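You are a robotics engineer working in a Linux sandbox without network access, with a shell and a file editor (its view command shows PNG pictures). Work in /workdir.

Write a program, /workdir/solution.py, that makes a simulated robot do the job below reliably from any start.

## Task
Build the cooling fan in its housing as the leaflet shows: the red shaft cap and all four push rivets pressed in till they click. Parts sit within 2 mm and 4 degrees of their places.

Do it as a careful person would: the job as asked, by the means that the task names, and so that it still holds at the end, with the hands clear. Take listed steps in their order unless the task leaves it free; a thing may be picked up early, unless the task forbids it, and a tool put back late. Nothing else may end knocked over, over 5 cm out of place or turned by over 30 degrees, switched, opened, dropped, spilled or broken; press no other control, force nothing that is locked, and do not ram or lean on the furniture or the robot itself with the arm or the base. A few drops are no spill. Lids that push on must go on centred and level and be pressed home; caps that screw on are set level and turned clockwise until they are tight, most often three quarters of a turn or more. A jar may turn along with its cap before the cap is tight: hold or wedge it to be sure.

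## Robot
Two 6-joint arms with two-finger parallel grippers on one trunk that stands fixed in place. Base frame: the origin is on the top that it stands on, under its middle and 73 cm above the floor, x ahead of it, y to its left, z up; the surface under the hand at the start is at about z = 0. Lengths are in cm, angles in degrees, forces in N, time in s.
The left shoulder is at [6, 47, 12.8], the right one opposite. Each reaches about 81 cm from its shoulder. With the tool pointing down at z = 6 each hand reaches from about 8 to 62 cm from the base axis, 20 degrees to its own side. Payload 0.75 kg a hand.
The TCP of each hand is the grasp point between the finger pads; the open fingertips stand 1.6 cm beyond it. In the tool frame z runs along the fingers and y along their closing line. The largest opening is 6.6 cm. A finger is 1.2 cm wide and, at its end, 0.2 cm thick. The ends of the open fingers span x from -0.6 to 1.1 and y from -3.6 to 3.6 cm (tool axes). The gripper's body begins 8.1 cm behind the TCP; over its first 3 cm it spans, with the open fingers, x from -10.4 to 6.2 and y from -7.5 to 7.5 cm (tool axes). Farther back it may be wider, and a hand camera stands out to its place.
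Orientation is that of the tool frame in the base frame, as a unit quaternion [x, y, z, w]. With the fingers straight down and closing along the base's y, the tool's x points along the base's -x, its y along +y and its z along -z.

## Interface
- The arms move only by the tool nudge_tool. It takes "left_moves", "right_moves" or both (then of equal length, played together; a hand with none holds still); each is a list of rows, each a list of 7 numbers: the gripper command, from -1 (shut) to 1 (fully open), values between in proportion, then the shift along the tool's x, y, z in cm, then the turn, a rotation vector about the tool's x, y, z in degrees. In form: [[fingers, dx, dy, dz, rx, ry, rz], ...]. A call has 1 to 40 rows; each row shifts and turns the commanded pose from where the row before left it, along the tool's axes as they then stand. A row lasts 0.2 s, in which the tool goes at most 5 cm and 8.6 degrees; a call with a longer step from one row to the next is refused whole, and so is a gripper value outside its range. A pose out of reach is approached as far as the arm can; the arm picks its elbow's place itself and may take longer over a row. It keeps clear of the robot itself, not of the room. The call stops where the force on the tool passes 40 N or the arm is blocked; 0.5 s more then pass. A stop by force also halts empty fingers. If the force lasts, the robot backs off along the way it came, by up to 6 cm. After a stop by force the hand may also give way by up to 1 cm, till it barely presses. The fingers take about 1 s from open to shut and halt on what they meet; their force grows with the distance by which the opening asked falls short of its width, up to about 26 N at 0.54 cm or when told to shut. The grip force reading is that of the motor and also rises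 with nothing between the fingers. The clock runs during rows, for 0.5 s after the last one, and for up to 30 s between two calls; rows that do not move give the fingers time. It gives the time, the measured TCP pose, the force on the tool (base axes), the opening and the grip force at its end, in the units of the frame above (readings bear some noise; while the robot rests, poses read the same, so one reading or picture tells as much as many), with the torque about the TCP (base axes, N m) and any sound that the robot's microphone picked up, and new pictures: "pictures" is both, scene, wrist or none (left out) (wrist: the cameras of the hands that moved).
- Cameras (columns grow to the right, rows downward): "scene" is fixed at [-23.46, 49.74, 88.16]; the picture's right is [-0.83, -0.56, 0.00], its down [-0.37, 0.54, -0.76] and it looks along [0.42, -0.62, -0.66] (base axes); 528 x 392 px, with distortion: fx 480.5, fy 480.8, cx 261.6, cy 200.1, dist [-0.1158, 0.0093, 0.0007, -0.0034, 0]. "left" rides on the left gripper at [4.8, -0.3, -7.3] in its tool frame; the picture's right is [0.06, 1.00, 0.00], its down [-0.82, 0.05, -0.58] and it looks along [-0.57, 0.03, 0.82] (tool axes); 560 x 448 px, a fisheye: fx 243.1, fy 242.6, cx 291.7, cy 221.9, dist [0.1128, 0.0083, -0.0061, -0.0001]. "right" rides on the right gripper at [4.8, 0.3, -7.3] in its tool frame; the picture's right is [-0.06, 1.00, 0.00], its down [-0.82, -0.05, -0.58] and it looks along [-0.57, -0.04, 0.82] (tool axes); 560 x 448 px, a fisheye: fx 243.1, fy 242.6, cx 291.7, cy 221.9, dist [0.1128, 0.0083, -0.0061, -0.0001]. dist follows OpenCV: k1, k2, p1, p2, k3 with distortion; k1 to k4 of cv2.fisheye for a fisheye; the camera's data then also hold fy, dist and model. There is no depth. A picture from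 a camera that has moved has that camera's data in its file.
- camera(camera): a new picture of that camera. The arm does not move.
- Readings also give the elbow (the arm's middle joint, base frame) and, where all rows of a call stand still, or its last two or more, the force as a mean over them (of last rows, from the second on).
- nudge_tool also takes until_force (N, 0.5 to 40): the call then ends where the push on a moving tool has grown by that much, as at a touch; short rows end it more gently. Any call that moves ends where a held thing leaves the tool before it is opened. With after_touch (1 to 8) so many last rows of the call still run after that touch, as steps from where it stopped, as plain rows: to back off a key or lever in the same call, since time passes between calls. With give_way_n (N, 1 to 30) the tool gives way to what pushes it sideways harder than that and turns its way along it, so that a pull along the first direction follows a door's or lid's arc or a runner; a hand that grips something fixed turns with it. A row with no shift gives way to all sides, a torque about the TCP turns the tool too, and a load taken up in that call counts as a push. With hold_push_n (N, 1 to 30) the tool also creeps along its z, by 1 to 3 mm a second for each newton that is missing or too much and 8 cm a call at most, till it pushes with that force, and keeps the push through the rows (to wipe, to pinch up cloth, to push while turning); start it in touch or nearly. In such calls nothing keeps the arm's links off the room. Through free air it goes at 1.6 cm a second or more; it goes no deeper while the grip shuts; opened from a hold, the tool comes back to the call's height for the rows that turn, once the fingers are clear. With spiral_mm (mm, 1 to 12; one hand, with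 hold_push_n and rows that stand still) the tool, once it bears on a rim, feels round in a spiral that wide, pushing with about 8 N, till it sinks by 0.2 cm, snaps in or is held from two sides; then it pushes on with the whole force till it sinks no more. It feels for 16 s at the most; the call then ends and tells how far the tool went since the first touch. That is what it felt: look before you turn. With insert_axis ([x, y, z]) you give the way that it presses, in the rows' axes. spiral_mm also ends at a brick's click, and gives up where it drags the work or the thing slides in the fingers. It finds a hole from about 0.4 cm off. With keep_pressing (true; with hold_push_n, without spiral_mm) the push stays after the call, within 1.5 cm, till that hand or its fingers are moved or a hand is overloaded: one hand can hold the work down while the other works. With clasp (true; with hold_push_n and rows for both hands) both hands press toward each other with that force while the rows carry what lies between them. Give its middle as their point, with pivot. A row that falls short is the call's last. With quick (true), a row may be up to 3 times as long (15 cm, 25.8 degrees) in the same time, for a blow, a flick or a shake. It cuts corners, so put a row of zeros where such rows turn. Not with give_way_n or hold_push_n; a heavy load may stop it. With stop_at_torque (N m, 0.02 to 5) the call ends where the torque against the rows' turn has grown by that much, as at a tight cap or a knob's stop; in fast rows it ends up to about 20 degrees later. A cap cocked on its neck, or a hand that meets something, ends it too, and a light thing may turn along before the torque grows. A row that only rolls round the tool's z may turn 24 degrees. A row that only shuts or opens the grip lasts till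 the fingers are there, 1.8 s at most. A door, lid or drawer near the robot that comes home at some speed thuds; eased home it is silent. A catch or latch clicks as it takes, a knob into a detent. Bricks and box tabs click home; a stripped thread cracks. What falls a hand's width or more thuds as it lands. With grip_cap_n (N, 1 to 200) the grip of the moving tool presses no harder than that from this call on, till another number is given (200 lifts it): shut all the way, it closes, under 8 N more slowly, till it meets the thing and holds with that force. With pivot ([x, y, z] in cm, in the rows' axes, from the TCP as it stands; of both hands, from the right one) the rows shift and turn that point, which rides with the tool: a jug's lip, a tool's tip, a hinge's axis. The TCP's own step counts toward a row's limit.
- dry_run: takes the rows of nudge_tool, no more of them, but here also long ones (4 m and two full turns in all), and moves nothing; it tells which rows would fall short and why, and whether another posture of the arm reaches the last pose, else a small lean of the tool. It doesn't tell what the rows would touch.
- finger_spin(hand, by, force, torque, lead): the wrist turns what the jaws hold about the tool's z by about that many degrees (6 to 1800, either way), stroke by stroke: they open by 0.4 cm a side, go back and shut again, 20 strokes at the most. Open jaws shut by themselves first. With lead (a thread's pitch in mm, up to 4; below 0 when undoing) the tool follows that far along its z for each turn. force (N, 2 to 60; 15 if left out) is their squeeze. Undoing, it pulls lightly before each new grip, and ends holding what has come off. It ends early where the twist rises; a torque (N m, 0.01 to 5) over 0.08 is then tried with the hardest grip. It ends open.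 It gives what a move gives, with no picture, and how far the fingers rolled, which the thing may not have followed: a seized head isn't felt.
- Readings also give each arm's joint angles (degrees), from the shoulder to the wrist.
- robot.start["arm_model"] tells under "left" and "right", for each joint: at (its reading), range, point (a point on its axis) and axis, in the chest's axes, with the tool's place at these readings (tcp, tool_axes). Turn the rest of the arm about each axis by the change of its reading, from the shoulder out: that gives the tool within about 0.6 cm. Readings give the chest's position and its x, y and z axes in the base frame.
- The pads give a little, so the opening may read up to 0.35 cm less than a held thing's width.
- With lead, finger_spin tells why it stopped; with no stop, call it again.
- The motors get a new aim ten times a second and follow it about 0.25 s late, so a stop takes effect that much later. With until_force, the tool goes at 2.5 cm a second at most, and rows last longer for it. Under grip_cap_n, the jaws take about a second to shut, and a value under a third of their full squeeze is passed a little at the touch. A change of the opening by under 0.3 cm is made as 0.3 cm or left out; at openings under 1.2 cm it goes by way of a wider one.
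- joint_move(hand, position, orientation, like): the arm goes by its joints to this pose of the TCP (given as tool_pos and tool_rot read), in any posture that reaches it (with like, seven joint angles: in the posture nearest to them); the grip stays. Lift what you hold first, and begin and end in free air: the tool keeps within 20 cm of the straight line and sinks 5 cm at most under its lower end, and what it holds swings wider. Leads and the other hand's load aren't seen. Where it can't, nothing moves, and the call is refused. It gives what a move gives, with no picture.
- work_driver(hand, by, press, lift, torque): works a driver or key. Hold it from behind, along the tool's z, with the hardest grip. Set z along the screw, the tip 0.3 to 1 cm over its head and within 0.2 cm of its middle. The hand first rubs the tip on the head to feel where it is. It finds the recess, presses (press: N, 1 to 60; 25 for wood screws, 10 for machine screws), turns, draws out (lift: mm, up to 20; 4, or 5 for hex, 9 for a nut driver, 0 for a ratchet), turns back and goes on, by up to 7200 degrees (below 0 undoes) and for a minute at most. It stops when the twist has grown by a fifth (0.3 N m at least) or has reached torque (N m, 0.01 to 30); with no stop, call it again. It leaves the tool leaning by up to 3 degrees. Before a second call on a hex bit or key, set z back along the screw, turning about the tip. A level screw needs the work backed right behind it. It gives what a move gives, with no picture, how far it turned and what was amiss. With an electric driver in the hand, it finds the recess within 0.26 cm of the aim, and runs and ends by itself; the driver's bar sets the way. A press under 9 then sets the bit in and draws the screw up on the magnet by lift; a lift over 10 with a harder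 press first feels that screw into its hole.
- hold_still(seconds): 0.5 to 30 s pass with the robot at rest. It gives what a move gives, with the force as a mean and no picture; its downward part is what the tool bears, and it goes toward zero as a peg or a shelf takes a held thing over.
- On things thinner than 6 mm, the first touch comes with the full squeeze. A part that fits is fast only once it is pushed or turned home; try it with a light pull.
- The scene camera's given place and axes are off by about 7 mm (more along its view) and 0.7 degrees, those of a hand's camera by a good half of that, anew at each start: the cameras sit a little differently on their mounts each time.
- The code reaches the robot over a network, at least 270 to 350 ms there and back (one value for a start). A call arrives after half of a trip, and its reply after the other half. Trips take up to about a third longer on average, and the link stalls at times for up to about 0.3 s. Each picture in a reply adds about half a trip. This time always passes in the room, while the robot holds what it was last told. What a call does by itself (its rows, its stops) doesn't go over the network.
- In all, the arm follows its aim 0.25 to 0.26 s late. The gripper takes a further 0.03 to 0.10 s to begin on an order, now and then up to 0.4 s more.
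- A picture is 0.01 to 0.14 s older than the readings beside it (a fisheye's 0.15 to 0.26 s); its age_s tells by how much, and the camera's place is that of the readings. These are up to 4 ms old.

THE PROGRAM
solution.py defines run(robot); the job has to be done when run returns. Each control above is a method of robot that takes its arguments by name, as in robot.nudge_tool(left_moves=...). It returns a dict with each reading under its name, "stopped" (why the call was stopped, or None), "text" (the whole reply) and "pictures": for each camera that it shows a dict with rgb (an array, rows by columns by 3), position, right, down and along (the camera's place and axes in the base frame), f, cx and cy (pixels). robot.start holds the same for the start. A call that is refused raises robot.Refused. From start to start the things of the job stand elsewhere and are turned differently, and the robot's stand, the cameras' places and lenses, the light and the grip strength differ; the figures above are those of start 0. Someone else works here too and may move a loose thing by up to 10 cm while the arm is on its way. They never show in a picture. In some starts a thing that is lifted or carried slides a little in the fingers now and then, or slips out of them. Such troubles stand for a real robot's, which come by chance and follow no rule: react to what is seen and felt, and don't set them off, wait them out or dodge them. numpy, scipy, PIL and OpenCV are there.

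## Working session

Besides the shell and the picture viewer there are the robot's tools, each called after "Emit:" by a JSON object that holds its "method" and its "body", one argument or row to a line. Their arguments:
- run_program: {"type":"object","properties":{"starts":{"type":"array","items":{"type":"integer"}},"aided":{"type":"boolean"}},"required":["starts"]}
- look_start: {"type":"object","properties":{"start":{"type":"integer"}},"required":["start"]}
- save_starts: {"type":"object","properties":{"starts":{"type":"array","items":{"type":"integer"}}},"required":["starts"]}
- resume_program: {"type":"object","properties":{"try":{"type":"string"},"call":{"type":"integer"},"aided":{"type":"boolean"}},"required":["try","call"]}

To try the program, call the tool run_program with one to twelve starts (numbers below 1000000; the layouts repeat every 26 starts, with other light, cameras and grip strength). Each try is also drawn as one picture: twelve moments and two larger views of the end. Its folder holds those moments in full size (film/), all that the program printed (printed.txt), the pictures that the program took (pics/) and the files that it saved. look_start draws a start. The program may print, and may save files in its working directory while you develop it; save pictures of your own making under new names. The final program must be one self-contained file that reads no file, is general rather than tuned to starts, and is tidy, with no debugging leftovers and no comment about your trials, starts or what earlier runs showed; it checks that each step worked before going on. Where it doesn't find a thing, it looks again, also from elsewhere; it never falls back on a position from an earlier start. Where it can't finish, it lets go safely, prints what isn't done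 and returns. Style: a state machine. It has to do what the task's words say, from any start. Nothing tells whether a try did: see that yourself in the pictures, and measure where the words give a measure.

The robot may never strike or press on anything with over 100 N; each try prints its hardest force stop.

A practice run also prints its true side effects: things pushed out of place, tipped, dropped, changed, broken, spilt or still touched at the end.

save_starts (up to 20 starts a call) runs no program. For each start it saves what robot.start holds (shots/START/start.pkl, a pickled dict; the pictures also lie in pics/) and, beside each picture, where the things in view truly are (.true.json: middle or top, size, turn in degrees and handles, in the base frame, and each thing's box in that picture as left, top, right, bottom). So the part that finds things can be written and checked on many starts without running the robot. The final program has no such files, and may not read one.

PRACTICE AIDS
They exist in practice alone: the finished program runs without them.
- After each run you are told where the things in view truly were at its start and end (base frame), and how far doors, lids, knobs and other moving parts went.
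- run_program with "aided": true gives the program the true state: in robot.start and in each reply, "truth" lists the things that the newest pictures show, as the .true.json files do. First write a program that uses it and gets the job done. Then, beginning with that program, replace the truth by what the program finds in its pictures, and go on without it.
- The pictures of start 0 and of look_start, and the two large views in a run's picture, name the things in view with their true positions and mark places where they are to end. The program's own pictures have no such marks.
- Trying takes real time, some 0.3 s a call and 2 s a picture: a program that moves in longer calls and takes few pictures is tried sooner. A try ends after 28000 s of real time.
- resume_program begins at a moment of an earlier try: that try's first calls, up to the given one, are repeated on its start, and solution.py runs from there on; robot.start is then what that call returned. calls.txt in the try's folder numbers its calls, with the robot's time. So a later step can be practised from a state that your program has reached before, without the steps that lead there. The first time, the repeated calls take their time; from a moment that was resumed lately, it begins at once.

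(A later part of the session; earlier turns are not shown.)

```bash
cd /workdir && cat src/80_job.py
```

```text
# ---------------------------------------------------------------------------
# The job, as a state machine
# ---------------------------------------------------------------------------

LOOKOUTS = [(15, 27, -22), (60, 27, -22), (72, 38, 0), (42, 38, 0),     # the arm's swing, its reach, the hand's lean
            (10, 38, 0), (25, 48, 15), (50, 48, 15), (72, 48, 15)]
LOOKOUT_HEIGHT = 22.0
HOVER = 3.0
SIGHTINGS = 9
PATIENCE = 120                              # states that may pass without a part being fitted
SURE = 0.7                                  # the share of matching edges from which a find is beyond doubt
CRAMPED = 5.0                               # the cost of a grip from which it is worth making room
MOST_SLIDE = 4.2
PUSHES = (3, 6, 9, 12, 15, 19, 23, 27, 31, 35)
HELD_PUSH, FIRM_PUSH = 17.0, 25.0           # the force felt at which a part, held or free, is pressed no harder
NUDGES = [(0, 0), (0, 0), (0.13, 0), (-0.13, 0), (0, 0.13), (0, -0.13)]


class State(Enum):
    PREPARE = auto()        # move the left hand out of the way
    LEARN_FINGERS = auto()  # find the right hand's fingers in its camera
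    SURVEY = auto()         # look over the table and find the housing
    CALIBRATE = auto()      # look at the housing from all round, to learn the arm's errors
    REVISIT = auto()        # look at the housing closely again
    MAP = auto()            # find the loose parts and whatever is in the way
    CHOOSE = auto()         # take up the leaflet's next step
    SEEK = auto()           # look from all round where a part may have fallen or been moved to
    APPROACH = auto()       # hover over the part and see exactly how it lies
    SLIDE_FAN = auto()      # draw the fan away from a part that has fallen too close to it
    GRASP = auto()
    SET_DOWN = auto()       # lay the part where it can be taken again in a better grip
    CARRY = auto()
    ALIGN = auto()
    INSERT = auto()
    PRESS = auto()          # press the held part until it clicks
    RELEASE = auto()
    CHECK = auto()          # see that the part sits in the fan
    PUSH_HOME = auto()      # press a part that has not clicked with the shut fingertips
    RECOVER = auto()
    FINISH = auto()
    DONE = auto()


class Job:
    def __init__(self, robot):
        self.robot = robot
        self.hand = Hand(robot)
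        self.calibration = self.hand.calibration
        self.shoulder = self.hand.arm.shoulder
        self.structure = [post(np.eye(4), 5, 100), post(shift(*self.shoulder[:2]), 10.3, 13),
                          Solid(shift(y=self.shoulder[1] - SIDE_ROOM - 50), 500, 50, 100)]
        self.views = []
        self.boards = []
        self.boxes = []
        self.loose = []
        self.fitted = []
        self.silent = []                        # fitted parts that no push has made click
        self.empty_holes = list(HOLES)
        self.fan = None                         # the housing's pose
        self.fan_lost = False
        self.slid = np.zeros(3)                 # how far the hand has slid it
        self.slide = None
        self.thing = None                       # the part at hand
        self.grip = None
        self.held = None                        # its pose in the tool frame
        self.seat = None                        # its pose to be, in the housing's frame
        self.goal = None                        # the tool's pose that puts it there
        self.last_seen = None                   # where it was when it got lost
        self.leads = []                         # places where it may be
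        self.empty_places = deque(maxlen=8)
        self.failed_grips = deque(maxlen=8)
        self.effort = self.rounds = self.tries = self.looks = self.pushes = self.mishaps = 0

    def run(self):
        state = State.PREPARE
        while state is not State.DONE:
            self.effort += 1
            if self.effort > PATIENCE and self.held is None:
                state = State.FINISH
            try:
                state = getattr(self, state.name.lower())()
            except (Trouble, self.robot.Refused, ValueError) as trouble:
                print(f"{state.name}: {trouble}")
                state = State.RECOVER

    # ----- what is known -----

    @property
    def part(self):
        return STEPS[len(self.fitted)] if len(self.fitted) < len(STEPS) else None

    @property
    def calibrated(self):
        return len(self.calibration.sightings) >= SIGHTINGS

    @property
    def fan_edges(self):
        return guarded_edges if GUARD in self.fitted else frame_edges if self.fitted else housing_edges

    @property
    def clicked(self):
        """Whether the part at hand has been heard to go home, and all those before it are still home."""
        return self.hand.clicks - self.hand.pops > sum(part.small for part in self.fitted) - len(self.silent)

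    @property
    def holding(self):
        return self.held is not None and self.hand.width > ANY_WIDTH[0]

    @property
    def nose(self):
        """The held part's leading point, in the tool frame."""
        return carry(self.held, Z * self.part.outline[:, 2].min())

    @property
    def filled_holes(self):
        return [hole for hole in HOLES if hole not in self.empty_holes]

    def fan_solids(self):
        if self.fan is None:
            return []
        if self.fan_lost:
            return [post(self.fan, 19, GUARD_SEAT + KNOB_TOP)]
        cylinders = [(0, 0, SHANK_RADIUS, SHAFT_TOP)]
        cylinders += [(x, y, radius, part.seat + top) for part in self.fitted[:3] for x, y, radius, _, top in part.body]
        cylinders += [(*hole, FLANGE_RADIUS, RIVET_SEAT + HEAD_TOP) for hole in self.filled_holes]
        return [Solid(self.fan, HOUSING_HALF, HOUSING_HALF, HOUSING_TOP, bore=BORE_RADIUS),
                *(post(self.fan @ shift(x, y), radius, top) for x, y, radius, top in cylinders)]

    def solids(self, fan=True):
        """Everything on the table but the part at hand; a leaflet not yet found is put right behind the housing."""
        boards = self.boards or ([] if self.fan is None else [board(shift(self.fan[0, 3] + 8, self.fan[1, 3]))])
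        loose = [solid for thing in self.loose if thing is not self.thing for solid in thing.solids()]
        return self.structure + boards + self.boxes + loose + (self.fan_solids() if fan else [])

    def screens(self):
        """The solids that are tall and full enough to hide a part; the leaflets without their safety margin."""
        leaflets = [Solid(solid.where, *solid.core, -0.5) for solid in self.boards]
        return leaflets + [box for box in self.boxes if box.top > SLAB_TOP] + self.fan_solids()[:1]

    def supports(self):
        """The solids that a part may come to lie on."""
        return [solid for solid in self.solids() if solid not in self.structure + self.boards]

    def load(self):
        """Points on the outside of the held part, in the tool frame."""
        return None if self.held is None else carry(self.held, self.part.outline[::2])

    def height_over_goal(self):
        return (carry(self.hand.tool, self.nose) - carry(self.goal, self.nose))[2]

    def seat_of(self, where):
        """The seat that the part stands in at this pose, if any."""
        part, local = self.part, inverse(self.fan) @ where
        angle = min(part.seat_turns, key=lambda angle: abs(wrapped(angle - heading(local[:3, 0]))))
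        seat = min((placed(*middle, part.seat, angle) for middle in (HOLES if part is RIVET else [(0, 0)])),
                   key=lambda seat: apart(seat, local))
        off = np.array([apart(seat, local), local[2, 3] - part.seat, angle_between(local[:3, 2], Z)])
        square = part is not GUARD or angle_between(local[:3, 0], seat[:3, 0]) < 2
        return seat if square and (off < part.seating).all() else None

    def is_fitted_rivet(self, where):
        middle = carry(inverse(self.fan) @ where, Z * RIVET.middle)
        return any(np.linalg.norm(middle - [*hole, RIVET_SEAT + RIVET.middle]) < 1.5 for hole in self.filled_holes)

    def note_fitted(self):
        if self.part is RIVET:
            self.empty_holes.remove(tuple(self.seat[:2, 3]))
        self.fitted.append(self.part)
        self.effort, self.pushes, self.leads, self.last_seen = 0, 0, [], None
        return State.CHOOSE

    def note_lost(self, where):
        self.last_seen = where
        self.leads.insert(0, where)
        return State.SEEK

    # ----- moving -----

    def awkwardness(self, tools, opening, solids, wanted, load=None):
        return awkwardness(self.calibration, tools, opening, solids, wanted, load)

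    def detour(self, tools):
        return np.nan_to_num(np.linalg.norm(self.calibration.joints(tools) - self.hand.joints, axis=-1)) / 400

    def grip_costs(self, grips):
        """What each grip costs: by its kind, for want of room, and for being like one that has failed."""
        middle = carry(self.thing.pose, Z * self.part.middle)
        solids = [solid for solid in self.solids()      # but for low ones that it lies among, like the blades
                  if solid.distance(middle) > 0.2 or not 0 < solid.top < 3]
        tools, openings = np.array([grip.tool for grip in grips]), np.array([grip.opening for grip in grips])
        costs = np.array([grip.cost for grip in grips])
        for failed in self.failed_grips:
            costs += 2 * np.exp(-(((tools - failed)[:, :3] * [3, 3, 3, 0.5]) ** 2).sum((1, 2)))
        for opening, height in product(set(openings), (0, HOVER)):
            chosen = openings == opening
            costs[chosen] += self.awkwardness(shift(z=height) @ tools[chosen], opening, solids, 1.0)
        return costs

    def freeing_slide(self, grips, cost):
        """A short slide of the fan that leaves clearly more room for these grips, if there is one."""
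        fan, best = self.fan, None
        if not (self.fitted and self.thing.flat and self.fan_solids()[0].distance(self.thing.place[:3, 3]) < 4):
            return None
        walls = carry(fan, np.vstack([HOUSING_FEET[:, POINT], *(np.array([[*hole, 0]]) * 1.15 for hole in HOLES)]) + Z)
        solids = self.solids(fan=False) + self.thing.solids()
        needed = np.minimum([solid.distance(walls).min() - 0.05 for solid in solids], 0.4)
        for angle, length in product(range(-195, -74, 15), (2, 3, 4)):
            step = length * turn(Z * angle)[:3, 0]
            swept = walls + np.linspace(0, step, 4)[:, None]
            if np.linalg.norm(self.slid + step) < MOST_SLIDE and all(
                    solid.distance(swept).min() > least for solid, least in zip(solids, needed)):
                self.fan = shift(*step) @ fan
                eased = self.grip_costs(grips).min() + length / 4
                cost, best = (eased, step) if eased < cost - (2 if best is None else 0) else (cost, best)
        self.fan = fan
        return best

    def go(self, end, solids, widening=0.25):
        """Go to a posture, if there is a clear way; whether there was."""
        hand = self.hand
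        for path in islice(routes(self.calibration, hand.joints, end, hand.opening, solids, self.load(), widening), 2):
            if hand.can_follow(path):
                hand.follow(path, 2.5)
                if np.linalg.norm(difference(hand.tool, self.calibration.tool(end))[:3]) > 1.4:
                    hand.take_aim()
                    hand.follow(np.array([end]))
                return True
        return False

    def travel(self, tools, costs, avoid=()):
        """Go to the cheapest of these poses that the arm can get to, if need be by way of the open; its index."""
        solids = [*self.solids(), CLUTTER, *avoid, *(self.thing.solids() if self.thing in self.loose else [])]
        best, in_the_open = np.argsort(costs)[:min(np.isfinite(costs).sum(), 12)], np.r_[OPEN_ARM, self.hand.joints[3:]]
        for cornered in (False, True):
            if cornered and not any(self.go(in_the_open, solids, widening) for widening in (0.25, 0.1, 0)):
                break
            for index in best:
                if self.go(self.calibration.joints(tools[index]), solids):
                    return index
        raise Trouble("there is no clear way to go")

    def go_to_lookout(self, swing, reach, lean):
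        tool = tool_at([reach, 0, LOOKOUT_HEIGHT], 0, lean)
        self.travel([placed(*self.shoulder[:2], 0, swing - less) @ tool for less in (0, 4, 8)], np.arange(3))

    def lift(self, rise=HOVER):
        """Raise the hand straight up, or, at the end of its reach, up and inward."""
        try:
            path = self.hand.line(self.hand.tool, shift(z=rise) @ self.hand.tool)
        except Trouble:
            path = [raised(self.calibration, self.hand.joints, carry(self.hand.tool, TIP)[2] + rise, 0.8)]
        self.hand.follow(np.array(path), 1.0)
        self.hand.take_aim()

    def close_on(self, grip):
        """Go down into a grip and shut the fingers; the tool's pose as they began to shut."""
        hand, target = self.hand, grip.tool
        hand.open(grip.opening)
        hand.settle(shift(z=1.4) @ target, aside=0.1, upright=0.3)
        for height in (0.8, 0.3):
            hand.glide(shift(z=height) @ target)
            if (carry(hand.tool, TIP) - carry(target, TIP))[2] > height + 0.35 and hand.support > 5:
                raise Trouble("the fingers have met something on their way down")
        hand.settle(target, aside=0.08, upright=0.1, tries=3)
        tool = hand.tool
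        hand.grip(0, grip_cap_n=grip.squeeze)
        if not grip.widths[0] < hand.width < grip.widths[1]:
            hand.grip(grip.opening)
            raise Trouble("the fingers have missed their hold")
        return tool

    def let_down(self, goal, heights):
        """Lower the held part by steps, but not on once it has met something."""
        self.goal = goal
        for height in heights:
            self.hand.glide(shift(z=height) @ goal, free=False)
            if self.clicked or self.height_over_goal() > height + 0.4:
                break

    def press_until_click(self, point, limit):
        start, clicks = self.hand.aim, self.hand.clicks
        for force in PUSHES:
            if self.clicked or self.hand.clicks > clicks or self.hand.support > limit:
                break
            self.hand.bear(start, force, point)

    def push_on(self, top):
        """Press on the middle of a part's top with a corner of the shut fingertips."""
        hand, corner = self.hand, TIP + 0.45 * X
        tools = np.array([tool_at(top, yaw, lean) @ shift(*TIP - corner)
                          for yaw, lean in product(range(0, 360, 15), (14, 22))])
        costs = self.awkwardness(tools, 0, self.solids(fan=False), 1) + self.detour(tools)
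        hand.grip(0)
        target = tools[self.travel(shift(z=HOVER) @ tools, costs)]
        hand.settle(shift(z=1.3) @ target, corner)
        for height in (0.8, 0.5, 0.2, -0.1, -0.4):
            hand.glide(shift(z=height) @ target, free=False)
            if (carry(hand.tool, corner) - top)[2] > height + 0.2 and hand.support > 5:
< truncated lines 301-427 >
...n @ self.seat
        fit = search([view], part.seated_edges, [seat], 6, (0.3, 0.3, 0.3, 2, 2, 5), (3, 2, 2))
        if part is ROTOR:       # in its seat it covers the motor's red coils
            hub = view.indices(view.project(carry(seat, ring(1.5, HUB_TOP, 36, 0)[:, POINT])))
            if np.percentile(view.channels[RED][hub], 90) > 0.08:
                return False
        return fit.good(0.45 if part.small else 0.65, 10) and self.seat_of(fit.pose) is not None

    # ----- the states -----

    def prepare(self):
        if self.robot.start["left_tool_pos"][1] < 30:
            self.robot.joint_move(hand="left", position=[35, 40, 26], orientation=[0, 1, 0, 0])
        self.hand.take_aim()
        return State.LEARN_FINGERS

    def learn_fingers(self):
        self.tries += 1
        self.go_to_lookout((13, 64, 47, 30)[self.tries % 4], 36, -5)
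        views = []
        for opening in (1.6, 3.3, 4.9, FULL_OPENING):
            self.hand.grip(opening)
            views.insert(0, self.hand.look())
        return State.SURVEY if self.calibration.learn_fingers(views) else State.LEARN_FINGERS

    def survey(self):
        self.views, self.thing = [], None
        for swing, reach, lean in LOOKOUTS:
            self.go_to_lookout(swing - (0, 7, 3, 11)[self.rounds % 4], reach - (0, 0, 3)[self.rounds % 3], lean)
            self.views.append(self.look_wide())
        found = self.find_fan(self.views)
        if self.calibrated:
            return State.REVISIT
        self.rounds += not found
        return State.CALIBRATE if found else State.SURVEY

    def calibrate(self):
        for view in islice(self.look_round(self.fan), 2 * SIGHTINGS):
            rough = len(self.calibration.sightings) < 2
            heights, angles, window = ((0, -1.5, 1.5), range(-8, 9, 4), 50) if rough else ((0,), (-2, 0, 2), 20)
            guesses = [self.fan @ placed(0, 0, z, angle) for z, angle in product(heights, angles)]
            fit = search([view], self.fan_edges, guesses, window, (2, 2, 2, 4, 4, 6), (6, 4, 3, 2, 2))
            if not fit.good(0.6, 80):
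                break
            self.fan = self.calibration.add_sighting(view, fit)
            if self.calibrated:
                return State.MAP
        return State.SURVEY

    def revisit(self):
        self.find_fan(list(islice(self.look_round(self.fan), 4)))
        return State.SURVEY if self.fan_lost else State.MAP

    def map(self):
        views = [self.calibration.place(view) for view in self.views]
        self.boards = self.boards or Plan(views, self.shoulder).boards()
        height = RIVET_SEAT + HEAD_TOP if GUARD in self.fitted else HOUSING_TOP
        conceal(views, [Solid(self.fan, HOUSING_HALF, HOUSING_HALF, height), *self.boards])
        plan = Plan(views, self.shoulder)
        self.loose, self.boxes = [], []
        for part in (ROTOR, GUARD):
            self.loose += self.find_loose(part, plan, views)[:1]
        ears = [post(thing.place, 8.4, 3) for thing in self.loose if thing.part is GUARD]
        self.boxes = plan.boxes(self.solids() + ears + [post(self.fan, BORE_RADIUS, 3)])
        conceal(views, [box for box in self.boxes if box.top > SLAB_TOP])
        plan = Plan(views, self.shoulder)
        for part in (CAP, RIVET):
            self.loose += self.find_loose(part, plan, views)
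        self.leads = self.hunches(plan)
        return State.CHOOSE

    def choose(self):
        if self.part is None:
            return State.FINISH
        self.thing = next((thing for thing in self.loose if thing.part is self.part), None)
        self.looks = 0
        return State.APPROACH if self.thing is not None else State.SEEK if self.leads else State.SURVEY

    def seek(self):
        part, lead = self.part, self.leads.pop(0)
        self.thing = None
        views = list(islice(self.look_over(lead), 7))
        if views and apart(lead, self.fan) < SWEEP_RADIUS:
            self.find_fan(views)
        fits = hunt(part, views, lead[:2, 3], self.screens(), self.supports()) if views else []
        things = [Thing(part, fit.pose, fit.share) for fit in fits
                  if fit.good(0.55, 50) and not self.is_fitted_rivet(fit.pose)][:STEPS[len(self.fitted):].count(part)]
        if not things:
            self.empty_places.append(lead)
            return State.CHOOSE
        for thing in things:
            self.thing, self.seat = thing, self.seat_of(thing.pose)
            if self.seat is not None:
                return State.PUSH_HOME if part.small else self.note_fitted()
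        others = [other for other in self.loose
                  if other.part is not part or all(apart(other.place, new.place) > 1.5 for new in things)]
        self.loose = sorted(things + others, key=lambda thing: thing.share < SURE)
        return State.CHOOSE

    def approach(self):
        thing, part, hand = self.thing, self.part, self.hand
        if self.looks and part is RIVET and thing.flat and thing.tilt == part.tilts[0]:
            self.grip = LEANING_GRIP.at(thing.place)
            if self.grip_costs([self.grip])[0] < 1.35:
                self.travel([shift(z=2) @ self.grip.tool], [0])
                return State.GRASP
        grips = thing.grips()
        hovers = np.array([shift(z=HOVER) @ grip.tool for grip in grips])
        costs = self.grip_costs(grips) + self.detour(hovers)
        if part is not RIVET:
            seats = np.array([self.fan @ placed(0, 0, part.seat + part.lifts[0], angle) for angle in part.seat_turns])
            costs += [strain(self.calibration.joints(seats @ inverse(thing.pose) @ grip.tool)).min() if grip.fits else 0
                      for grip in grips]
        if costs.min() > CRAMPED:
            self.slide = self.freeing_slide(grips, costs.min())
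            if self.slide is not None:
                return State.SLIDE_FAN
        if not np.isfinite(costs).any():
            print(f"APPROACH: there is no room to take the {part.name}")
            self.loose.remove(thing)
            return State.CHOOSE
        if not self.looks:
            hand.grip(grips[np.argmin(costs)].opening)
        before = hand.tool
        self.grip = grips[self.travel(hovers, costs)]
        way = difference(hand.tool, before)
        if self.looks > 2 or (self.looks and np.linalg.norm(way[:3]) < 1.2 and np.linalg.norm(way[3:]) < 20):
            return State.GRASP
        fit = thing.sight(hand.look())
        if not fit.good(0.55, 25) or self.is_fitted_rivet(fit.pose):
            self.loose.remove(thing)
            self.empty_places.append(thing.place)
            self.failed_grips.append(self.grip.tool)
            return self.note_lost(thing.place) if thing.share > SURE else State.CHOOSE
        thing.put(fit.pose, settle=thing.flat)
        thing.share = max(thing.share, fit.share)
        self.looks += 1
        return State.APPROACH

    def slide_fan(self):
        hand, handle = self.hand, GUARD if GUARD in self.fitted else ROTOR
        grips = [grip.at(self.fan @ shift(z=handle.seat)) for grip in handle.grips if grip.fits]
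        tools, step = np.array([grip.tool for grip in grips]), shift(*self.slide)
        costs = np.array([grip.cost for grip in grips]) + self.detour(tools)
        for where in (shift(z=HOVER), step):
            costs += self.awkwardness(where @ tools, handle.release, self.solids(fan=False), 1)
        self.slid += self.slide
        hand.grip(handle.release)
        grip = grips[self.travel(shift(z=HOVER) @ tools, costs)]
        self.close_on(replace(grip, opening=handle.release))
        hand.glide(step @ shift(z=-0.1) @ hand.tool, 0.6, free=False)
        self.fan = step @ self.fan
        hand.grip(handle.release)
        self.lift()
        return self.note_lost(self.thing.place)

    def grasp(self):
        hand, thing = self.hand, self.thing
        self.failed_grips.append(self.grip.tool)
        self.loose.remove(thing)
        held = inverse(self.close_on(self.grip)) @ thing.pose
        self.failed_grips.pop()
        self.held = shift(y=-carry(held, Z * self.part.middle)[1]) @ held
        self.seat, self.leads, self.tries, self.mishaps = None, [], 0, 0
        self.lift()
        if not self.grip.fits:
            return State.SET_DOWN
        if self.part is not RIVET and not self.fit_held(hand.look()):
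            raise Trouble(f"the {self.part.name} is not seen in the fingers")
        return State.CARRY

    def set_down(self):
        hand, part, solids = self.hand, self.part, self.solids()
        places = np.array([placed(x, y, 0, yaw)
                           for x, y, yaw in product(range(14, 45, 3), range(-42, -5, 3), range(0, 360, 20))])
        tools = places @ (part.rest if self.grip.lie is None else self.grip.lie) @ inverse(self.held)
        costs = self.awkwardness(tools, self.grip.opening, solids, 3, self.load()) + self.detour(tools)
        costs += np.linalg.norm(places[:, :2, 3] - hand.tool[:2, 3], axis=1) / 100
        if part is RIVET:
            costs += self.awkwardness(places @ LEANING_GRIP.tool, LEANING_GRIP.opening, solids, 3)
        self.seat = None
        self.let_down(tools[self.travel(shift(z=2) @ tools, costs)], (0.4, 0.1, -0.1))
        self.thing.put(hand.tool @ self.held, settle=True)
        hand.grip(self.grip.opening)
        self.held = None
        self.loose.insert(0, self.thing)
        self.lift()
        return State.SURVEY if self.fan_lost else State.CHOOSE

    def carry(self):
        part, middle = self.part, (0, 0)
        if part is RIVET:
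            middle = max(self.empty_holes, key=lambda hole: apart(self.fan @ shift(*hole), shift(*self.shoulder)))
        seats = np.array([placed(*middle, part.seat, angle) for angle in part.seat_turns])
        tools, solids = self.fan @ seats @ inverse(self.held), self.solids(fan=part is RIVET)
        seat_costs = self.awkwardness(shift(z=0.4) @ tools, self.hand.width + 0.3, solids, 0.25 if part is RIVET else 1)
        backs = (4, 2, 0) if part is GUARD else (0,)            # the guard hides the housing unless it is held back
        above = np.array([shift(*Z * (part.lifts[0] + 1.5) - back * unit(tool[:3, 0] * [1, 1, 0])) @ tool
                          for back in backs for tool in tools])
        costs = np.concatenate([seat_costs - back / 4 for back in backs])
        costs += self.awkwardness(above, part.release, solids, 1) + self.detour(above)
        self.seat = seats[self.travel(above, costs) % len(seats)]
        return State.ALIGN

    def align(self):
        for lift in self.part.lifts:
            view = self.hand.look()
            seen = self.fit_held(view)
            fit = self.fit_fan(view, self.fan_edges)
            if fit.missed > max(fit.matched, 4):
                self.fan_lost = True
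                raise Trouble("the housing is not where it was")
            if not seen:
                raise Trouble(f"the {self.part.name} is not seen in the fingers")
            self.fan = levelled(fit.pose)
            self.goal = shift(*NUDGES[self.tries % len(NUDGES)]) @ fit.pose @ self.seat @ inverse(self.held)
            self.hand.settle(shift(z=lift) @ self.goal, self.nose)
        return State.INSERT

    def insert(self):
        part = self.part
        self.let_down(self.goal, part.steps)
        if self.clicked or self.height_over_goal() < part.slack:
            return State.PRESS if part.small else State.RELEASE
        self.tries += 1
        self.hand.glide(shift(z=part.lifts[0]) @ self.goal, free=False)
        return State.ALIGN if self.tries < len(NUDGES) else State.SET_DOWN

    def press(self):
        self.press_until_click(self.nose, HELD_PUSH)
        if not self.clicked:
            self.hand.take_aim()
        return State.RELEASE

    def release(self):
        """After a click the grip eases while the hand still bears down, or it would pull as the arm springs back."""
        hand, self.held = self.hand, None
        hand.grip(hand.width + 0.35 if self.part.small else self.part.release)
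        hand.take_aim()
        self.lift()
        hand.open(self.part.release)
        return State.CHECK

    def check(self):
        view = self.hand.look()
        fit = self.fit_fan(view, outer_edges if self.part is GUARD else self.fan_edges)
        if fit.good(0.5, 25):
            self.fan = fit.pose
        seen, self.fan = self.sees_seated(view), levelled(self.fan)
        if self.clicked if self.part.small else seen:
            return self.note_fitted()
        print(f"CHECK: the {self.part.name} is not home")
        return State.PUSH_HOME if seen else self.note_lost(self.fan @ self.seat)

    def push_home(self):
        part, seats = self.part, [self.seat]
        if self.hand.pops:      # it may be an earlier rivet that has come loose
            seats += [shift(*hole, RIVET_SEAT) for hole in self.filled_holes]
        for seat in seats:
            if not self.clicked:
                self.push_on(carry(self.fan @ seat, Z * part.outline[:, 2].max()))
        self.hand.grip(part.release)
        if self.clicked:
            return State.CHECK
        print(f"PUSH_HOME: the {part.name} does not click")
        self.pushes += 1
        if self.pushes < 4:
            return self.note_lost(self.fan @ self.seat)
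        self.silent.append(part)
        return self.note_fitted()

    def recover(self):
        hand = self.hand
        self.mishaps += 1
        if self.held is not None and self.mishaps > 2:      # what cannot be put down is let go of
            self.held, self.fan_lost = None, True
        hand.grip(hand.opening if hand.opening or self.held is not None else min(hand.width + 1.2, FULL_OPENING))
        if self.held is not None and self.seat is not None and self.clicked:
            return State.RELEASE
        lost = None if self.thing is None or self.holding else self.thing.place
        if self.held is not None and not self.holding:
            lost, self.held = hand.tool @ self.held, None
        height = carry(hand.tool, TIP)[2]
        if height < 10:
            self.lift(2 if self.holding else 11 - height)
        else:
            hand.take_aim()
        if self.calibration.finger_fit is None:
            return State.LEARN_FINGERS
        if self.holding:
            return State.SET_DOWN
        return State.SURVEY if lost is None or self.fan_lost else self.note_lost(lost)

    def finish(self):
        try:
            self.go_to_lookout(*LOOKOUTS[4])
        except (Trouble, self.robot.Refused) as trouble:
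            print(f"FINISH: {trouble}")
        missing = [part.name for part in (ROTOR, CAP, GUARD) if part not in self.fitted]
        missing += [f"{len(self.empty_holes)} of the {len(HOLES)} push rivets"] * bool(self.empty_holes)
        missing += [f"a {part.name} that has not clicked" for part in self.silent]
        print("Not done: " + ", ".join(missing) + "." if missing else "The fan is built.")
        return State.DONE


def run(robot):
    Job(robot).run()
```

```bash
cd /workdir && sed -n 300,428p src/80_job.py && cat dev/faults.py
```

```text
            if (carry(hand.tool, corner) - top)[2] > height + 0.2 and hand.support > 5:
                break
        self.press_until_click(corner, FIRM_PUSH)
        self.lift()

    # ----- looking -----

    def look_wide(self):
        self.hand.open(FULL_OPENING)
        return self.hand.look()

    def look_round(self, place):
        """Views of a place, each from a posture as unlike the earlier ones as the arm allows."""
        self.rounds += 1
        tools = np.array([tool_at([*place[:2, 3], 2.5], yaw + 7 * self.rounds, lean) @ shift(*TIP - [1.5, 0, 10.5])
                          for yaw in range(0, 360, 20) for lean in (-35, -20, 0, 20, 35)])
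        costs = self.awkwardness(tools, FULL_OPENING, self.solids() + [CLUTTER], 3)
        postures = np.nan_to_num(self.calibration.joints(tools)) * [1, 1, 1, 1.5, 1, 0.6]
        novelty, visited = 100 - np.abs(postures[:, [3, 5]]).sum(1), []
        while np.isfinite(costs).any():
            visited.append(postures[self.travel(tools, costs - novelty / 25, [post(levelled(place), 9, 8)])])
            novelty = np.linalg.norm(postures[:, None] - visited, axis=2).min(1)
            self.views.append(self.look_wide())
            yield self.views[-1]

    def look_over(self, place):
        """Views that between them show all round a place, behind the housing's walls too."""
        self.rounds += 1
        place, steps = placed(*place[:2, 3], 0, 7 * self.rounds), np.arange(-9, 9.1, 0.75)
        points = carry(place, lattice(steps, steps, [0.6, 2.8, 4.4, 5.6]))
        points = points[np.abs(drop(points, self.supports()) - 0.6) < 0.35]
        tools = place @ np.array([tool_at([x, y, 11], yaw, lean) for x, y, yaw, lean
                                  in product(steps[::6], steps[::6], range(0, 360, 30), (-35, -15, 10))])
        costs = self.awkwardness(tools, FULL_OPENING, self.solids() + [CLUTTER], 3)
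        tools, costs = tools[np.isfinite(costs)], costs[np.isfinite(costs)]
        if not len(tools):
            return
        view, shown = self.calibration.place(copy(self.views[0])), []
        eyes = (tools @ self.calibration.mount)[:, :3, 3]
        for tool, eye in zip(tools, eyes):
            view.camera = tool @ self.calibration.mount
            nearness = np.minimum(20 / np.linalg.norm(points - eye, axis=1), 1)
            shown.append(in_sight(view, points, self.screens()) * nearness ** 3)
        shown = np.array(shown)
        worth = np.exp(-((points - place[:3, 3])[:, :2] ** 2).sum(1) / 100) / (shown.mean(0) + 0.05)
        while True:
            gains = shown @ worth
            best = self.travel(tools, costs - 8 * gains / (gains.max() + 1e-9), [post(place, 12, 7)])
            worth *= 1 - 0.5 * shown[best]
            costs += 4 * np.exp(-((eyes - eyes[best]) ** 2).sum(1) / 16)
            yield self.look_wide()

    def find_fan(self, views):
        """Search the views for the housing, by whatever has been put into it last."""
        feature, radius, around, z = (("blueness", 5.0, 7.5, 4.5) if GUARD in self.fitted else
                                      ("darkness", 4.5, 6.5, 2.5) if self.fitted else ("redness", 2.2, 3.5, 0.8))
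        plan = Plan(views, self.shoulder, z)
        spots = plan.spots(getattr(plan, feature), radius, around, self.structure, 8)
        count, window, spread = 1, 30, (2, 2, 2, 4, 4, 10)
        if self.calibrated:
            spots, count, window, spread = [self.fan[:2, 3], *spots], 2, 16, (1, 1, 0.15, 0.5, 0.5, 10)
        before = 0 if self.fan is None else heading(self.fan[:3, 0])
        fits = [search(best_views(views, np.r_[spot, 3], count), self.fan_edges,
                       [placed(*spot, 0, before + angle) for angle in range(-42, 46, 6)],
                       window, spread, (6, 4, 3, 2, 2)) for spot in spots]
        fits = [fit for fit in fits if fit.good(0.6, 80)]
        if fits:
            self.fan, self.fan_lost = levelled(best_fit(fits).pose), False
        return bool(fits)

    def fit_fan(self, view, model):
        """The fan's pose near where it was last seen; it takes many edges to show that it has shifted."""
        guesses = [self.fan @ turn(Z * angle) for angle in (-2, 0, 2)]
        stayed, shifted = (fit_pose([view], model, start, (0.2, 0.2, 0.1, 0.25, 0.25, 0.7), (3, 2, 2), self.fan)
                           for start in (self.fan, *best_guesses(view, model, guesses, 10, 1)))
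        return shifted if shifted.matched > stayed.matched + 10 else stayed

    def fit_held(self, view):
        """See how the part sits in the fingers, and mask it in the view; False if it is not seen there."""
        part, unmasked = self.part, self.part is RIVET
        axes = shift(*self.held[:3, 3]) @ turn(Y * np.degrees(np.arctan2(self.held[0, 2], self.held[2, 2])))
        camera, expected = inverse(axes) @ self.calibration.mount, inverse(axes) @ self.held
        slips = [(0, 0)] if part.small else product((0, -3, 3, -6, 6), range(-14, 15, 2))
        guesses = [turn(Y * pitch) @ expected @ turn(Z * spin) for pitch, spin in slips]
        starts = [expected, *best_guesses(view, part.held_edges, guesses, 12, 3, camera, unmasked)]
        fit = max((fit_pose([view], part.held_edges, start, part.play, (4, 3, 2, 2), expected, [camera], unmasked)
                   for start in starts), key=lambda fit: fit.matched)
        seen = self.holding and fit.good(0.45, 9)
        if seen:
            self.held = axes @ fit.pose
        if part is GUARD:
            blue = view.channels[BLUE] > 0.12 * (view.channels[GREY] + 0.3)
            view.hidden = view.hidden | ndimage.binary_dilation(blue, np.ones((5, 5)))
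        else:
            pixels = view.pixels(carry(inverse(self.calibration.mount), self.load()))
            view.cover(cv2.convexHull(pixels.astype(np.float32))[:, 0], 2)
        return seen

    def find_loose(self, part, plan, views):
        """Whatever looks like this part on the table, the likeliest first."""
        if part is not RIVET and part in self.fitted:
            return []
        feature, radius, around = part.spot
        solids, finds, things = self.solids(), [], []
        for spot in plan.spots(getattr(plan, feature), radius, around, solids, 12 if part is RIVET else 3):
            pair, place = best_views(views, np.r_[spot, 0.6], 2), placed(*spot)
            fits = [locate(part, [view], place, 5) for view in pair] if part.small else [locate(part, pair, place, 16)]
            doubt = 0.2 * sum(apart(place, empty) < 1.5 for empty in self.empty_places)
            doubt += plan.doubt(spot) if part is RIVET else 0
            finds += [(fit, Thing(part, fit.pose, fit.share - doubt)) for fit in fits]
        for fit, thing in sorted(finds, key=lambda find: -find[1].share * min(find[0].matched, 35)):
            if (thing.share > 0.5 and fit.matched >= 20
                    and all(apart(thing.place, other.place) > 2.2 for other in things)
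                    and all(solid.distance(thing.place[:3, 3]) > 0 for solid in solids)):
                things.append(thing)
        return sorted(things, key=lambda thing: -thing.share)

    def hunches(self, plan):
        """Places that deserve a closer look if the part is not among the loose things."""
        feature, radius, around = self.part.spot
        spots = [placed(*spot) for spot in plan.spots(getattr(plan, feature), radius, around, self.solids(), 12)]
        fresh = [spot for spot in spots if all(apart(spot, place) > 5 for place in self.empty_places)
                 and all(solid.distance(spot[:3, 3]) > 2 for solid in self.structure)]
        return [place for place in (self.last_seen, self.fan) if place is not None] + fresh[:2]

    def sees_seated(self, view):
        """Whether a view shows the part in its seat."""
        part, seat = self.part, self.fan @ self.seat
        fit = search([view], part.seated_edges, [seat], 6, (0.3, 0.3, 0.3, 2, 2, 5), (3, 2, 2))


_F = dict(armed=None, plan=None, rng=None)
def inject(j, st):
    if _F['rng'] is None:
        rng = _F['rng'] = np.random.default_rng(int(abs(sum(j.robot.start['right_tool_pos']) * 1000)) + FAULT_SEED)
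        keys = rng.choice(7, N_DROPS, replace=False, p=np.array(WEIGHTS) / sum(WEIGHTS))
        _F['plan'] = {int(k): str(rng.choice(['CARRY', 'ALIGN', 'INSERT'], p=STATE_P)) for k in keys}
        _F['jump'] = int(rng.integers(7)) if rng.random() < JUMP_P else -1
        say('    plan', _F['plan'], 'jump', _F['jump'])
    rng, key = _F['rng'], len(j.fitted); _F['armed'] = None
    if j.held is None: return
    if st.name == 'CARRY' and key == _F['jump']:
        _F['jump'] = -1; a = rng.uniform(0, 6.28); d = rng.uniform(3, 7)
        j.fan = shift(-abs(d * np.cos(a)), d * np.sin(a)) @ j.fan; say('  !! TROUBLE injected jump', -abs(d * np.cos(a)), d * np.sin(a))
    if _F['plan'].get(key) == st.name:
        del _F['plan'][key]
        _F['armed'] = [rng.integers(0, 3) if st.name == 'INSERT' else 0, rng.uniform(.4, 1) if st.name != 'INSERT' else 1.0]
_send0 = Hand._send
def _send1(h, aims):
    if _F['armed'] is None or len(aims) < 2: return _send0(h, aims)
    if _F['armed'][0]:
        _F['armed'][0] -= 1; return _send0(h, aims)
    f = _F['armed'][1]; _F['armed'] = None
    aims = h._subdivided(h.aim, aims, 3.6); k = max(int(f * len(aims)), 1); aims = aims[:min(k + 1, 38)]
    rows = h._rows([*aims, aims[-1], aims[-1]])
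    for r in rows[max(len(aims) - 2, 0):]: r[0] = min(2 * (h.width + 1.6) / 6.6 - 1, 1)
    h._note(h.robot.nudge_tool(right_moves=rows, pictures='none')); h.aim = aims[-1]
    h.opening = h.width; _send0(h, h.line(h.tool, shift(z=1.5) @ h.tool)); h.opening = 0
    raise Trouble('injected drop')
Hand._send = _send1
FAULT_SEED, N_DROPS, WEIGHTS, STATE_P, JUMP_P = 7, 2, (0.3, 1.2, 0.4, 1.5, 1, 1, 1), (.6, .25, .15), 0.3
```

Emit:
{"method": "run_program", "body": {
  "starts": [21,23,25,12,29,31],
  "aided": true
}}

```text
start 21: the program ran to its end; ended at 1158 s after 673 calls; force stops 0; side effects: none; picture: runs/028_start21/film.png
truly, at the start (base frame, cm): fan housing middle [35.2, -2.2, 2.1], turned -107.0 degrees; fan rotor middle [36.4, -20.4, 1.2], turned -84.0 degrees; finger guard middle [36.4, -35.7, 1.4], turned 83.0 degrees; shaft cap middle [24.8, -21.6, 0.6], turned -31.0 degrees; push rivet middle [24.9, 1.8, 0.7], turned 75.0 degrees; push rivet middle [27.0, -15.6, 0.7], turned -14.0 degrees; push rivet middle [14.0, -34.0, 0.7], turned 90.0 degrees; push rivet middle [12.2, 0.3, 0.7], turned 33.0 degrees; board transformer middle [29.0, 11.2, 2.9], turned 0.0 degrees; finned rectifier middle [37.0, 11.3, 3.0], turned 0.0 degrees; terminal block middle [22.0, 11.2, 2.0], turned -90.0 degrees; rivet rack middle [19.0, -9.0, 0.8], turned -90.0 degrees; grey parts pad middle [30.0, 14.5, 1.1], turned -90.0 degrees; control card middle [36.5, 17.9, 3.2], turned 180.0 degrees; cartridge fuse middle [28.5, 17.8, 1.7], turned -90.0 degrees; cartridge fuse middle [22.5, 17.8, 1.7], turned -90.0 degrees
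truly, at the end (base frame, cm): fan housing middle [34.9, -2.4, 2.1], turned -107.0 degrees; fan rotor middle [34.9, -2.4, 2.2], turned -59.0 degrees; finger guard middle [34.9, -2.4, 4.9], turned -17.0 degrees; shaft cap middle [34.9, -2.4, 4.0], turned -49.0 degrees; push rivet middle [28.3, -5.9, 4.0], turned -55.0 degrees; push rivet middle [41.5, 1.1, 4.0], turned -143.0 degrees; push rivet middle [31.4, 4.1, 4.0], turned 135.0 degrees; push rivet middle [38.4, -9.0, 4.0], turned 128.0 degrees; cooling fan leaflet middle [55.3, -23.7, 13.3], turned -90.0 degrees; power board leaflet middle [57.4, 35.0, 13.3], turned -90.0 degrees; pink parts pad middle [30.0, 55.5, 0.6], turned -90.0 degrees; control card middle [36.5, 17.9, 3.2], turned 180.0 degrees; cartridge fuse middle [28.5, 17.8, 1.7], turned -90.0 degrees; cartridge fuse middle [22.5, 17.8, 1.7], turned -90.0 degrees; grey parts pad middle [30.0, 14.5, 1.1], turned -90.0 degrees; finned rectifier middle [37.0, 11.3, 3.0], turned 0.0 degrees
CARRY: injected drop
CARRY: injected drop
The fan is built.

start 23: the program ran to its end; ended at 4069 s after 1462 calls; force stops 0; side effects: none; picture: runs/028_start23/film.png
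truly, at the start (base frame, cm): fan housing middle [31.4, -4.3, 2.1], turned -35.0 degrees; fan rotor middle [34.5, -21.5, 1.2], turned -90.0 degrees; finger guard middle [35.3, -35.0, 1.4], turned 93.0 degrees; shaft cap middle [43.7, -0.3, 0.6], turned 166.0 degrees; push rivet middle [12.6, -9.1, 0.7], turned 27.0 degrees; push rivet middle [42.6, -23.3, 0.7], turned 91.0 degrees; push rivet middle [24.6, -15.6, 0.7], turned 3.0 degrees; push rivet middle [25.9, -20.6, 0.7], turned -26.0 degrees; board transformer middle [29.0, 11.2, 2.9], turned 0.0 degrees; terminal block middle [22.0, 11.2, 2.0], turned -90.0 degrees; rivet rack middle [19.0, -9.0, 0.8], turned -90.0 degrees; finned rectifier middle [37.0, 11.3, 3.0], turned 0.0 degrees; grey parts pad middle [30.0, 14.5, 1.1], turned -90.0 degrees; control card middle [36.5, 17.9, 3.2], turned 180.0 degrees; cartridge fuse middle [28.5, 17.8, 1.7], turned -90.0 degrees; cartridge fuse middle [22.5, 17.8, 1.7], turned -90.0 degrees
truly, at the end (base frame, cm): fan housing middle [31.0, -5.1, 2.1], turned -36.0 degrees; fan rotor middle [31.0, -5.1, 2.2], turned -94.0 degrees; finger guard middle [31.0, -5.1, 4.9], turned 144.0 degrees; shaft cap middle [31.0, -5.1, 4.0], turned 175.0 degrees; push rivet middle [23.7, -6.2, 4.0], turned 15.0 degrees; push rivet middle [38.3, -4.0, 4.0], turned -160.0 degrees; push rivet middle [45.6, 14.7, 0.7], turned 176.0 degrees; push rivet middle [29.9, 2.3, 4.0], turned -88.0 degrees; cooling fan leaflet middle [57.4, -22.0, 13.3], turned -90.0 degrees; power board leaflet middle [57.4, 35.0, 13.3], turned -90.0 degrees; pink parts pad middle [30.0, 55.5, 0.6], turned -90.0 degrees; control card middle [36.5, 17.9, 3.2], turned 180.0 degrees; cartridge fuse middle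 [28.5, 17.8, 1.7], turned -90.0 degrees; cartridge fuse middle [22.5, 17.8, 1.7], turned -90.0 degrees; grey parts pad middle [30.0, 14.5, 1.1], turned -90.0 degrees; finned rectifier middle [37.0, 11.3, 3.0], turned 0.0 degrees
CARRY: injected drop
CARRY: stopped in row 35 (right hand): the held thing left the tool; the commanded pose is now the measured one
APPROACH: there is no room to take the push rivet
APPROACH: there is no room to take the push rivet
APPROACH: there is no room to take the push rivet
APPROACH: there is no room to take the push rivet
APPROACH: there is no room to take the push rivet
APPROACH: there is no room to take the push rivet
APPROACH: there is no room to take the push rivet
APPROACH: there is no room to take the push rivet
APPROACH: there is no room to take the push rivet
Not done: 1 of the 4 push rivets.

start 25: the program ran to its end; ended at 1129 s after 605 calls; force stops 0; side effects: none; picture: runs/028_start25/film.png
truly, at the start (base frame, cm): fan housing middle [33.0, -1.6, 2.1], turned -62.0 degrees; fan rotor middle [35.2, -20.2, 1.2], turned -84.0 degrees; finger guard middle [20.2, -28.4, 1.4], turned 13.0 degrees; shaft cap middle [9.0, -12.6, 0.6], turned -130.0 degrees; push rivet middle [26.3, -13.8, 0.7], turned -14.0 degrees; push rivet middle [32.6, -29.3, 0.7], turned 143.0 degrees; push rivet middle [13.8, -14.1, 0.7], turned 29.0 degrees; push rivet middle [37.1, -11.9, 0.7], turned -174.0 degrees; board transformer middle [29.0, 11.2, 2.9], turned 0.0 degrees; finned rectifier middle [37.0, 11.3, 3.0], turned 0.0 degrees; terminal block middle [22.0, 11.2, 2.0], turned -90.0 degrees; grey parts pad middle [30.0, 14.5, 1.1], turned -90.0 degrees; rivet rack middle [19.0, -9.0, 0.8], turned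 -90.0 degrees; control card middle [36.5, 17.9, 3.2], turned 180.0 degrees; cartridge fuse middle [28.5, 17.8, 1.7], turned -90.0 degrees; cartridge fuse middle [22.5, 17.8, 1.7], turned -90.0 degrees
truly, at the end (base frame, cm): fan housing middle [33.0, -2.0, 2.1], turned -62.0 degrees; fan rotor middle [33.0, -2.0, 2.2], turned -76.0 degrees; finger guard middle [33.0, -2.0, 4.9], turned -62.0 degrees; shaft cap middle [33.0, -2.0, 4.0], turned -146.0 degrees; push rivet middle [35.2, 5.1, 4.0], turned -111.0 degrees; push rivet middle [25.9, 0.1, 4.0], turned -97.0 degrees; push rivet middle [30.9, -9.1, 4.0], turned 98.0 degrees; push rivet middle [40.1, -4.1, 4.0], turned 149.0 degrees; cooling fan leaflet middle [55.4, -20.1, 13.3], turned -84.0 degrees; power board leaflet middle [57.4, 35.0, 13.3], turned -90.0 degrees; pink parts pad middle [30.0, 55.5, 0.6], turned -90.0 degrees; control card middle [36.5, 17.9, 3.2], turned 180.0 degrees; cartridge fuse middle [28.5, 17.8, 1.7], turned -90.0 degrees; cartridge fuse middle [22.5, 17.8, 1.7], turned -90.0 degrees; grey parts pad middle [30.0, 14.5, 1.1], turned -90.0 degrees; finned rectifier middle [37.0, 11.3, 3.0], turned 0.0 degrees
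ALIGN: injected drop
CARRY: injected drop
The fan is built.

start 12: the program ran to its end; ended at 967 s after 547 calls; force stops 0; side effects: none; picture: runs/028_start12/film.png
truly, at the start (base frame, cm): fan housing middle [36.8, -3.4, 2.1], turned -161.0 degrees; fan rotor middle [31.3, -18.4, 1.2], turned -89.0 degrees; finger guard middle [37.8, -40.6, 1.4], turned -145.0 degrees; shaft cap middle [6.9, -23.5, 0.6], turned 83.0 degrees; push rivet middle [9.8, -11.6, 0.7], turned -39.0 degrees; push rivet middle [35.5, -26.6, 0.7], turned -13.0 degrees; push rivet middle [13.3, -26.3, 0.7], turned 172.0 degrees; push rivet middle [26.3, 1.7, 0.7], turned 104.0 degrees; power board leaflet middle [57.4, 35.0, 13.3], turned -90.0 degrees; pink parts pad middle [30.0, 55.5, 0.6], turned -90.0 degrees; cooling fan leaflet middle [57.4, -22.0, 13.3], turned -90.0 degrees; control card middle [36.5, 17.9, 3.2], turned 180.0 degrees; cartridge fuse middle [28.5, 17.8, 1.7], turned -90.0 degrees; rivet rack middle [19.0, -9.0, 0.8], turned -90.0 degrees; cartridge fuse middle [22.5, 17.8, 1.7], turned -90.0 degrees; finned rectifier middle [37.0, 11.3, 3.0], turned 0.0 degrees
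truly, at the end (base frame, cm): fan housing middle [36.4, -3.9, 2.1], turned -162.0 degrees; fan rotor middle [36.4, -3.9, 2.2], turned -69.0 degrees; finger guard middle [36.4, -4.0, 4.9], turned -72.0 degrees; shaft cap middle [36.4, -3.9, 4.0], turned -159.0 degrees; push rivet middle [29.8, -0.6, 4.0], turned -19.0 degrees; push rivet middle [39.7, 2.7, 4.0], turned -109.0 degrees; push rivet middle [43.0, -7.3, 4.0], turned 154.0 degrees; push rivet middle [33.1, -10.6, 4.0], turned 164.0 degrees; cooling fan leaflet middle [57.4, -22.0, 13.3], turned -90.0 degrees; power board leaflet middle [57.4, 35.0, 13.3], turned -90.0 degrees; pink parts pad middle [30.0, 55.5, 0.6], turned -90.0 degrees; control card middle [36.5, 17.9, 3.2], turned 180.0 degrees; cartridge fuse middle [28.5, 17.8, 1.7], turned -90.0 degrees; cartridge fuse middle [22.5, 17.8, 1.7], turned -90.0 degrees; finned rectifier middle [37.0, 11.3, 3.0], turned 0.0 degrees; grey parts pad middle [30.0, 14.5, 1.1], turned -90.0 degrees
CARRY: injected drop
CARRY: injected drop
The fan is built.

start 29: the program ran to its end; ended at 2833 s after 1083 calls; force stops 0; side effects: none; picture: runs/028_start29/film.png
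truly, at the start (base frame, cm): fan housing middle [32.7, -8.9, 2.1], turned 110.0 degrees; fan rotor middle [32.2, -24.9, 1.2], turned -104.0 degrees; finger guard middle [27.6, -41.6, 1.4], turned 1.0 degrees; shaft cap middle [37.4, -34.1, 0.6], turned -60.0 degrees; push rivet middle [13.3, 1.9, 0.7], turned -45.0 degrees; push rivet middle [11.6, -8.5, 0.7], turned 150.0 degrees; push rivet middle [43.4, -21.9, 0.7], turned -37.0 degrees; push rivet middle [11.8, -24.2, 0.7], turned -96.0 degrees; board transformer middle [29.0, 6.2, 2.9], turned 0.0 degrees; finned rectifier middle [37.0, 6.3, 3.0], turned 0.0 degrees; terminal block middle [22.0, 6.2, 2.0], turned -90.0 degrees; control card middle [36.5, 12.9, 3.2], turned 180.0 degrees; grey parts pad middle [30.0, 9.5, 1.1], turned -90.0 degrees; cartridge fuse middle [28.5, 12.8, 1.7], turned -90.0 degrees; cartridge fuse middle [22.5, 12.8, 1.7], turned -90.0 degrees; rivet rack middle [19.0, -14.0, 0.8], turned -90.0 degrees
truly, at the end (base frame, cm): fan housing middle [32.7, -8.9, 2.1], turned 110.0 degrees; fan rotor middle [32.7, -8.8, 2.2], turned -97.0 degrees; finger guard middle [27.6, -41.6, 1.4], turned 1.0 degrees; shaft cap middle [29.1, -6.4, 0.8], turned 10.0 degrees; push rivet middle [7.4, 3.3, 0.7], turned -143.0 degrees; push rivet middle [11.6, -8.5, 0.7], turned 150.0 degrees; push rivet middle [43.4, -21.9, 0.7], turned -37.0 degrees; push rivet middle [11.8, -24.2, 0.7], turned -96.0 degrees; cooling fan leaflet middle [57.1, -26.6, 13.3], turned -91.0 degrees; pink parts pad middle [30.0, 50.5, 0.6], turned -90.0 degrees; power board leaflet middle [57.4, 30.0, 13.3], turned -90.0 degrees; control card middle [36.5, 12.9, 3.2], turned 180.0 degrees; cartridge fuse middle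 [28.5, 12.8, 1.7], turned -90.0 degrees; cartridge fuse middle [22.5, 12.8, 1.7], turned -90.0 degrees; grey parts pad middle [30.0, 9.5, 1.1], turned -90.0 degrees; finned rectifier middle [37.0, 6.3, 3.0], turned 0.0 degrees
ALIGN: injected drop
APPROACH: there is no room to take the shaft cap
GRASP: the fingers have missed their hold
GRASP: the fingers have missed their hold
APPROACH: there is no room to take the shaft cap
GRASP: the fingers have missed their hold
APPROACH: there is no room to take the shaft cap
GRASP: the fingers have missed their hold
APPROACH: there is no room to take the shaft cap
GRASP: the fingers have missed their hold
Not done: shaft cap, finger guard, 4 of the 4 push rivets.

start 31: the program ran to its end; ended at 1972 s after 878 calls; force stops 0; side effects: none; picture: runs/028_start31/film.png
truly, at the start (base frame, cm): fan housing middle [35.7, -3.2, 2.1], turned -176.0 degrees; fan rotor middle [31.3, -17.9, 1.2], turned -89.0 degrees; finger guard middle [33.1, -41.2, 1.4], turned 16.0 degrees; shaft cap middle [24.1, 2.9, 0.6], turned -31.0 degrees; push rivet middle [12.3, -6.2, 0.7], turned -5.0 degrees; push rivet middle [4.7, -13.3, 0.7], turned 150.0 degrees; push rivet middle [15.2, -10.6, 0.7], turned -48.0 degrees; push rivet middle [12.6, -28.8, 0.7], turned -10.0 degrees; power board leaflet middle [57.4, 35.0, 13.3], turned -90.0 degrees; pink parts pad middle [30.0, 55.5, 0.6], turned -90.0 degrees; cooling fan leaflet middle [57.4, -22.0, 13.3], turned -90.0 degrees; control card middle [36.5, 17.9, 3.2], turned 180.0 degrees; cartridge fuse middle [28.5, 17.8, 1.7], turned -90.0 degrees; rivet rack middle [19.0, -9.0, 0.8], turned -90.0 degrees; cartridge fuse middle [22.5, 17.8, 1.7], turned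 -90.0 degrees; grey parts pad middle [30.0, 14.5, 1.1], turned -90.0 degrees
truly, at the end (base frame, cm): fan housing middle [35.3, -3.7, 2.1], turned -178.0 degrees; fan rotor middle [35.3, -3.8, 2.2], turned -85.0 degrees; finger guard middle [35.3, -3.7, 4.9], turned 92.0 degrees; shaft cap middle [35.3, -3.7, 4.0], turned -55.0 degrees; push rivet middle [29.9, 1.3, 4.0], turned -47.0 degrees; push rivet middle [30.3, -9.2, 4.0], turned 131.0 degrees; push rivet middle [40.8, -8.8, 4.0], turned -71.0 degrees; push rivet middle [40.3, 1.7, 4.0], turned -108.0 degrees; cooling fan leaflet middle [57.4, -22.0, 13.3], turned -90.0 degrees; power board leaflet middle [57.4, 35.0, 13.3], turned -90.0 degrees; pink parts pad middle [30.0, 55.5, 0.6], turned -90.0 degrees; control card middle [36.5, 17.9, 3.2], turned 180.0 degrees; cartridge fuse middle [28.5, 17.8, 1.7], turned -90.0 degrees; cartridge fuse middle [22.5, 17.8, 1.7], turned -90.0 degrees; grey parts pad middle [30.0, 14.5, 1.1], turned -90.0 degrees; finned rectifier middle [37.0, 11.3, 3.0], turned 0.0 degrees
CARRY: injected drop
ALIGN: injected drop
APPROACH: there is no room to take the push rivet
The fan is built.
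```

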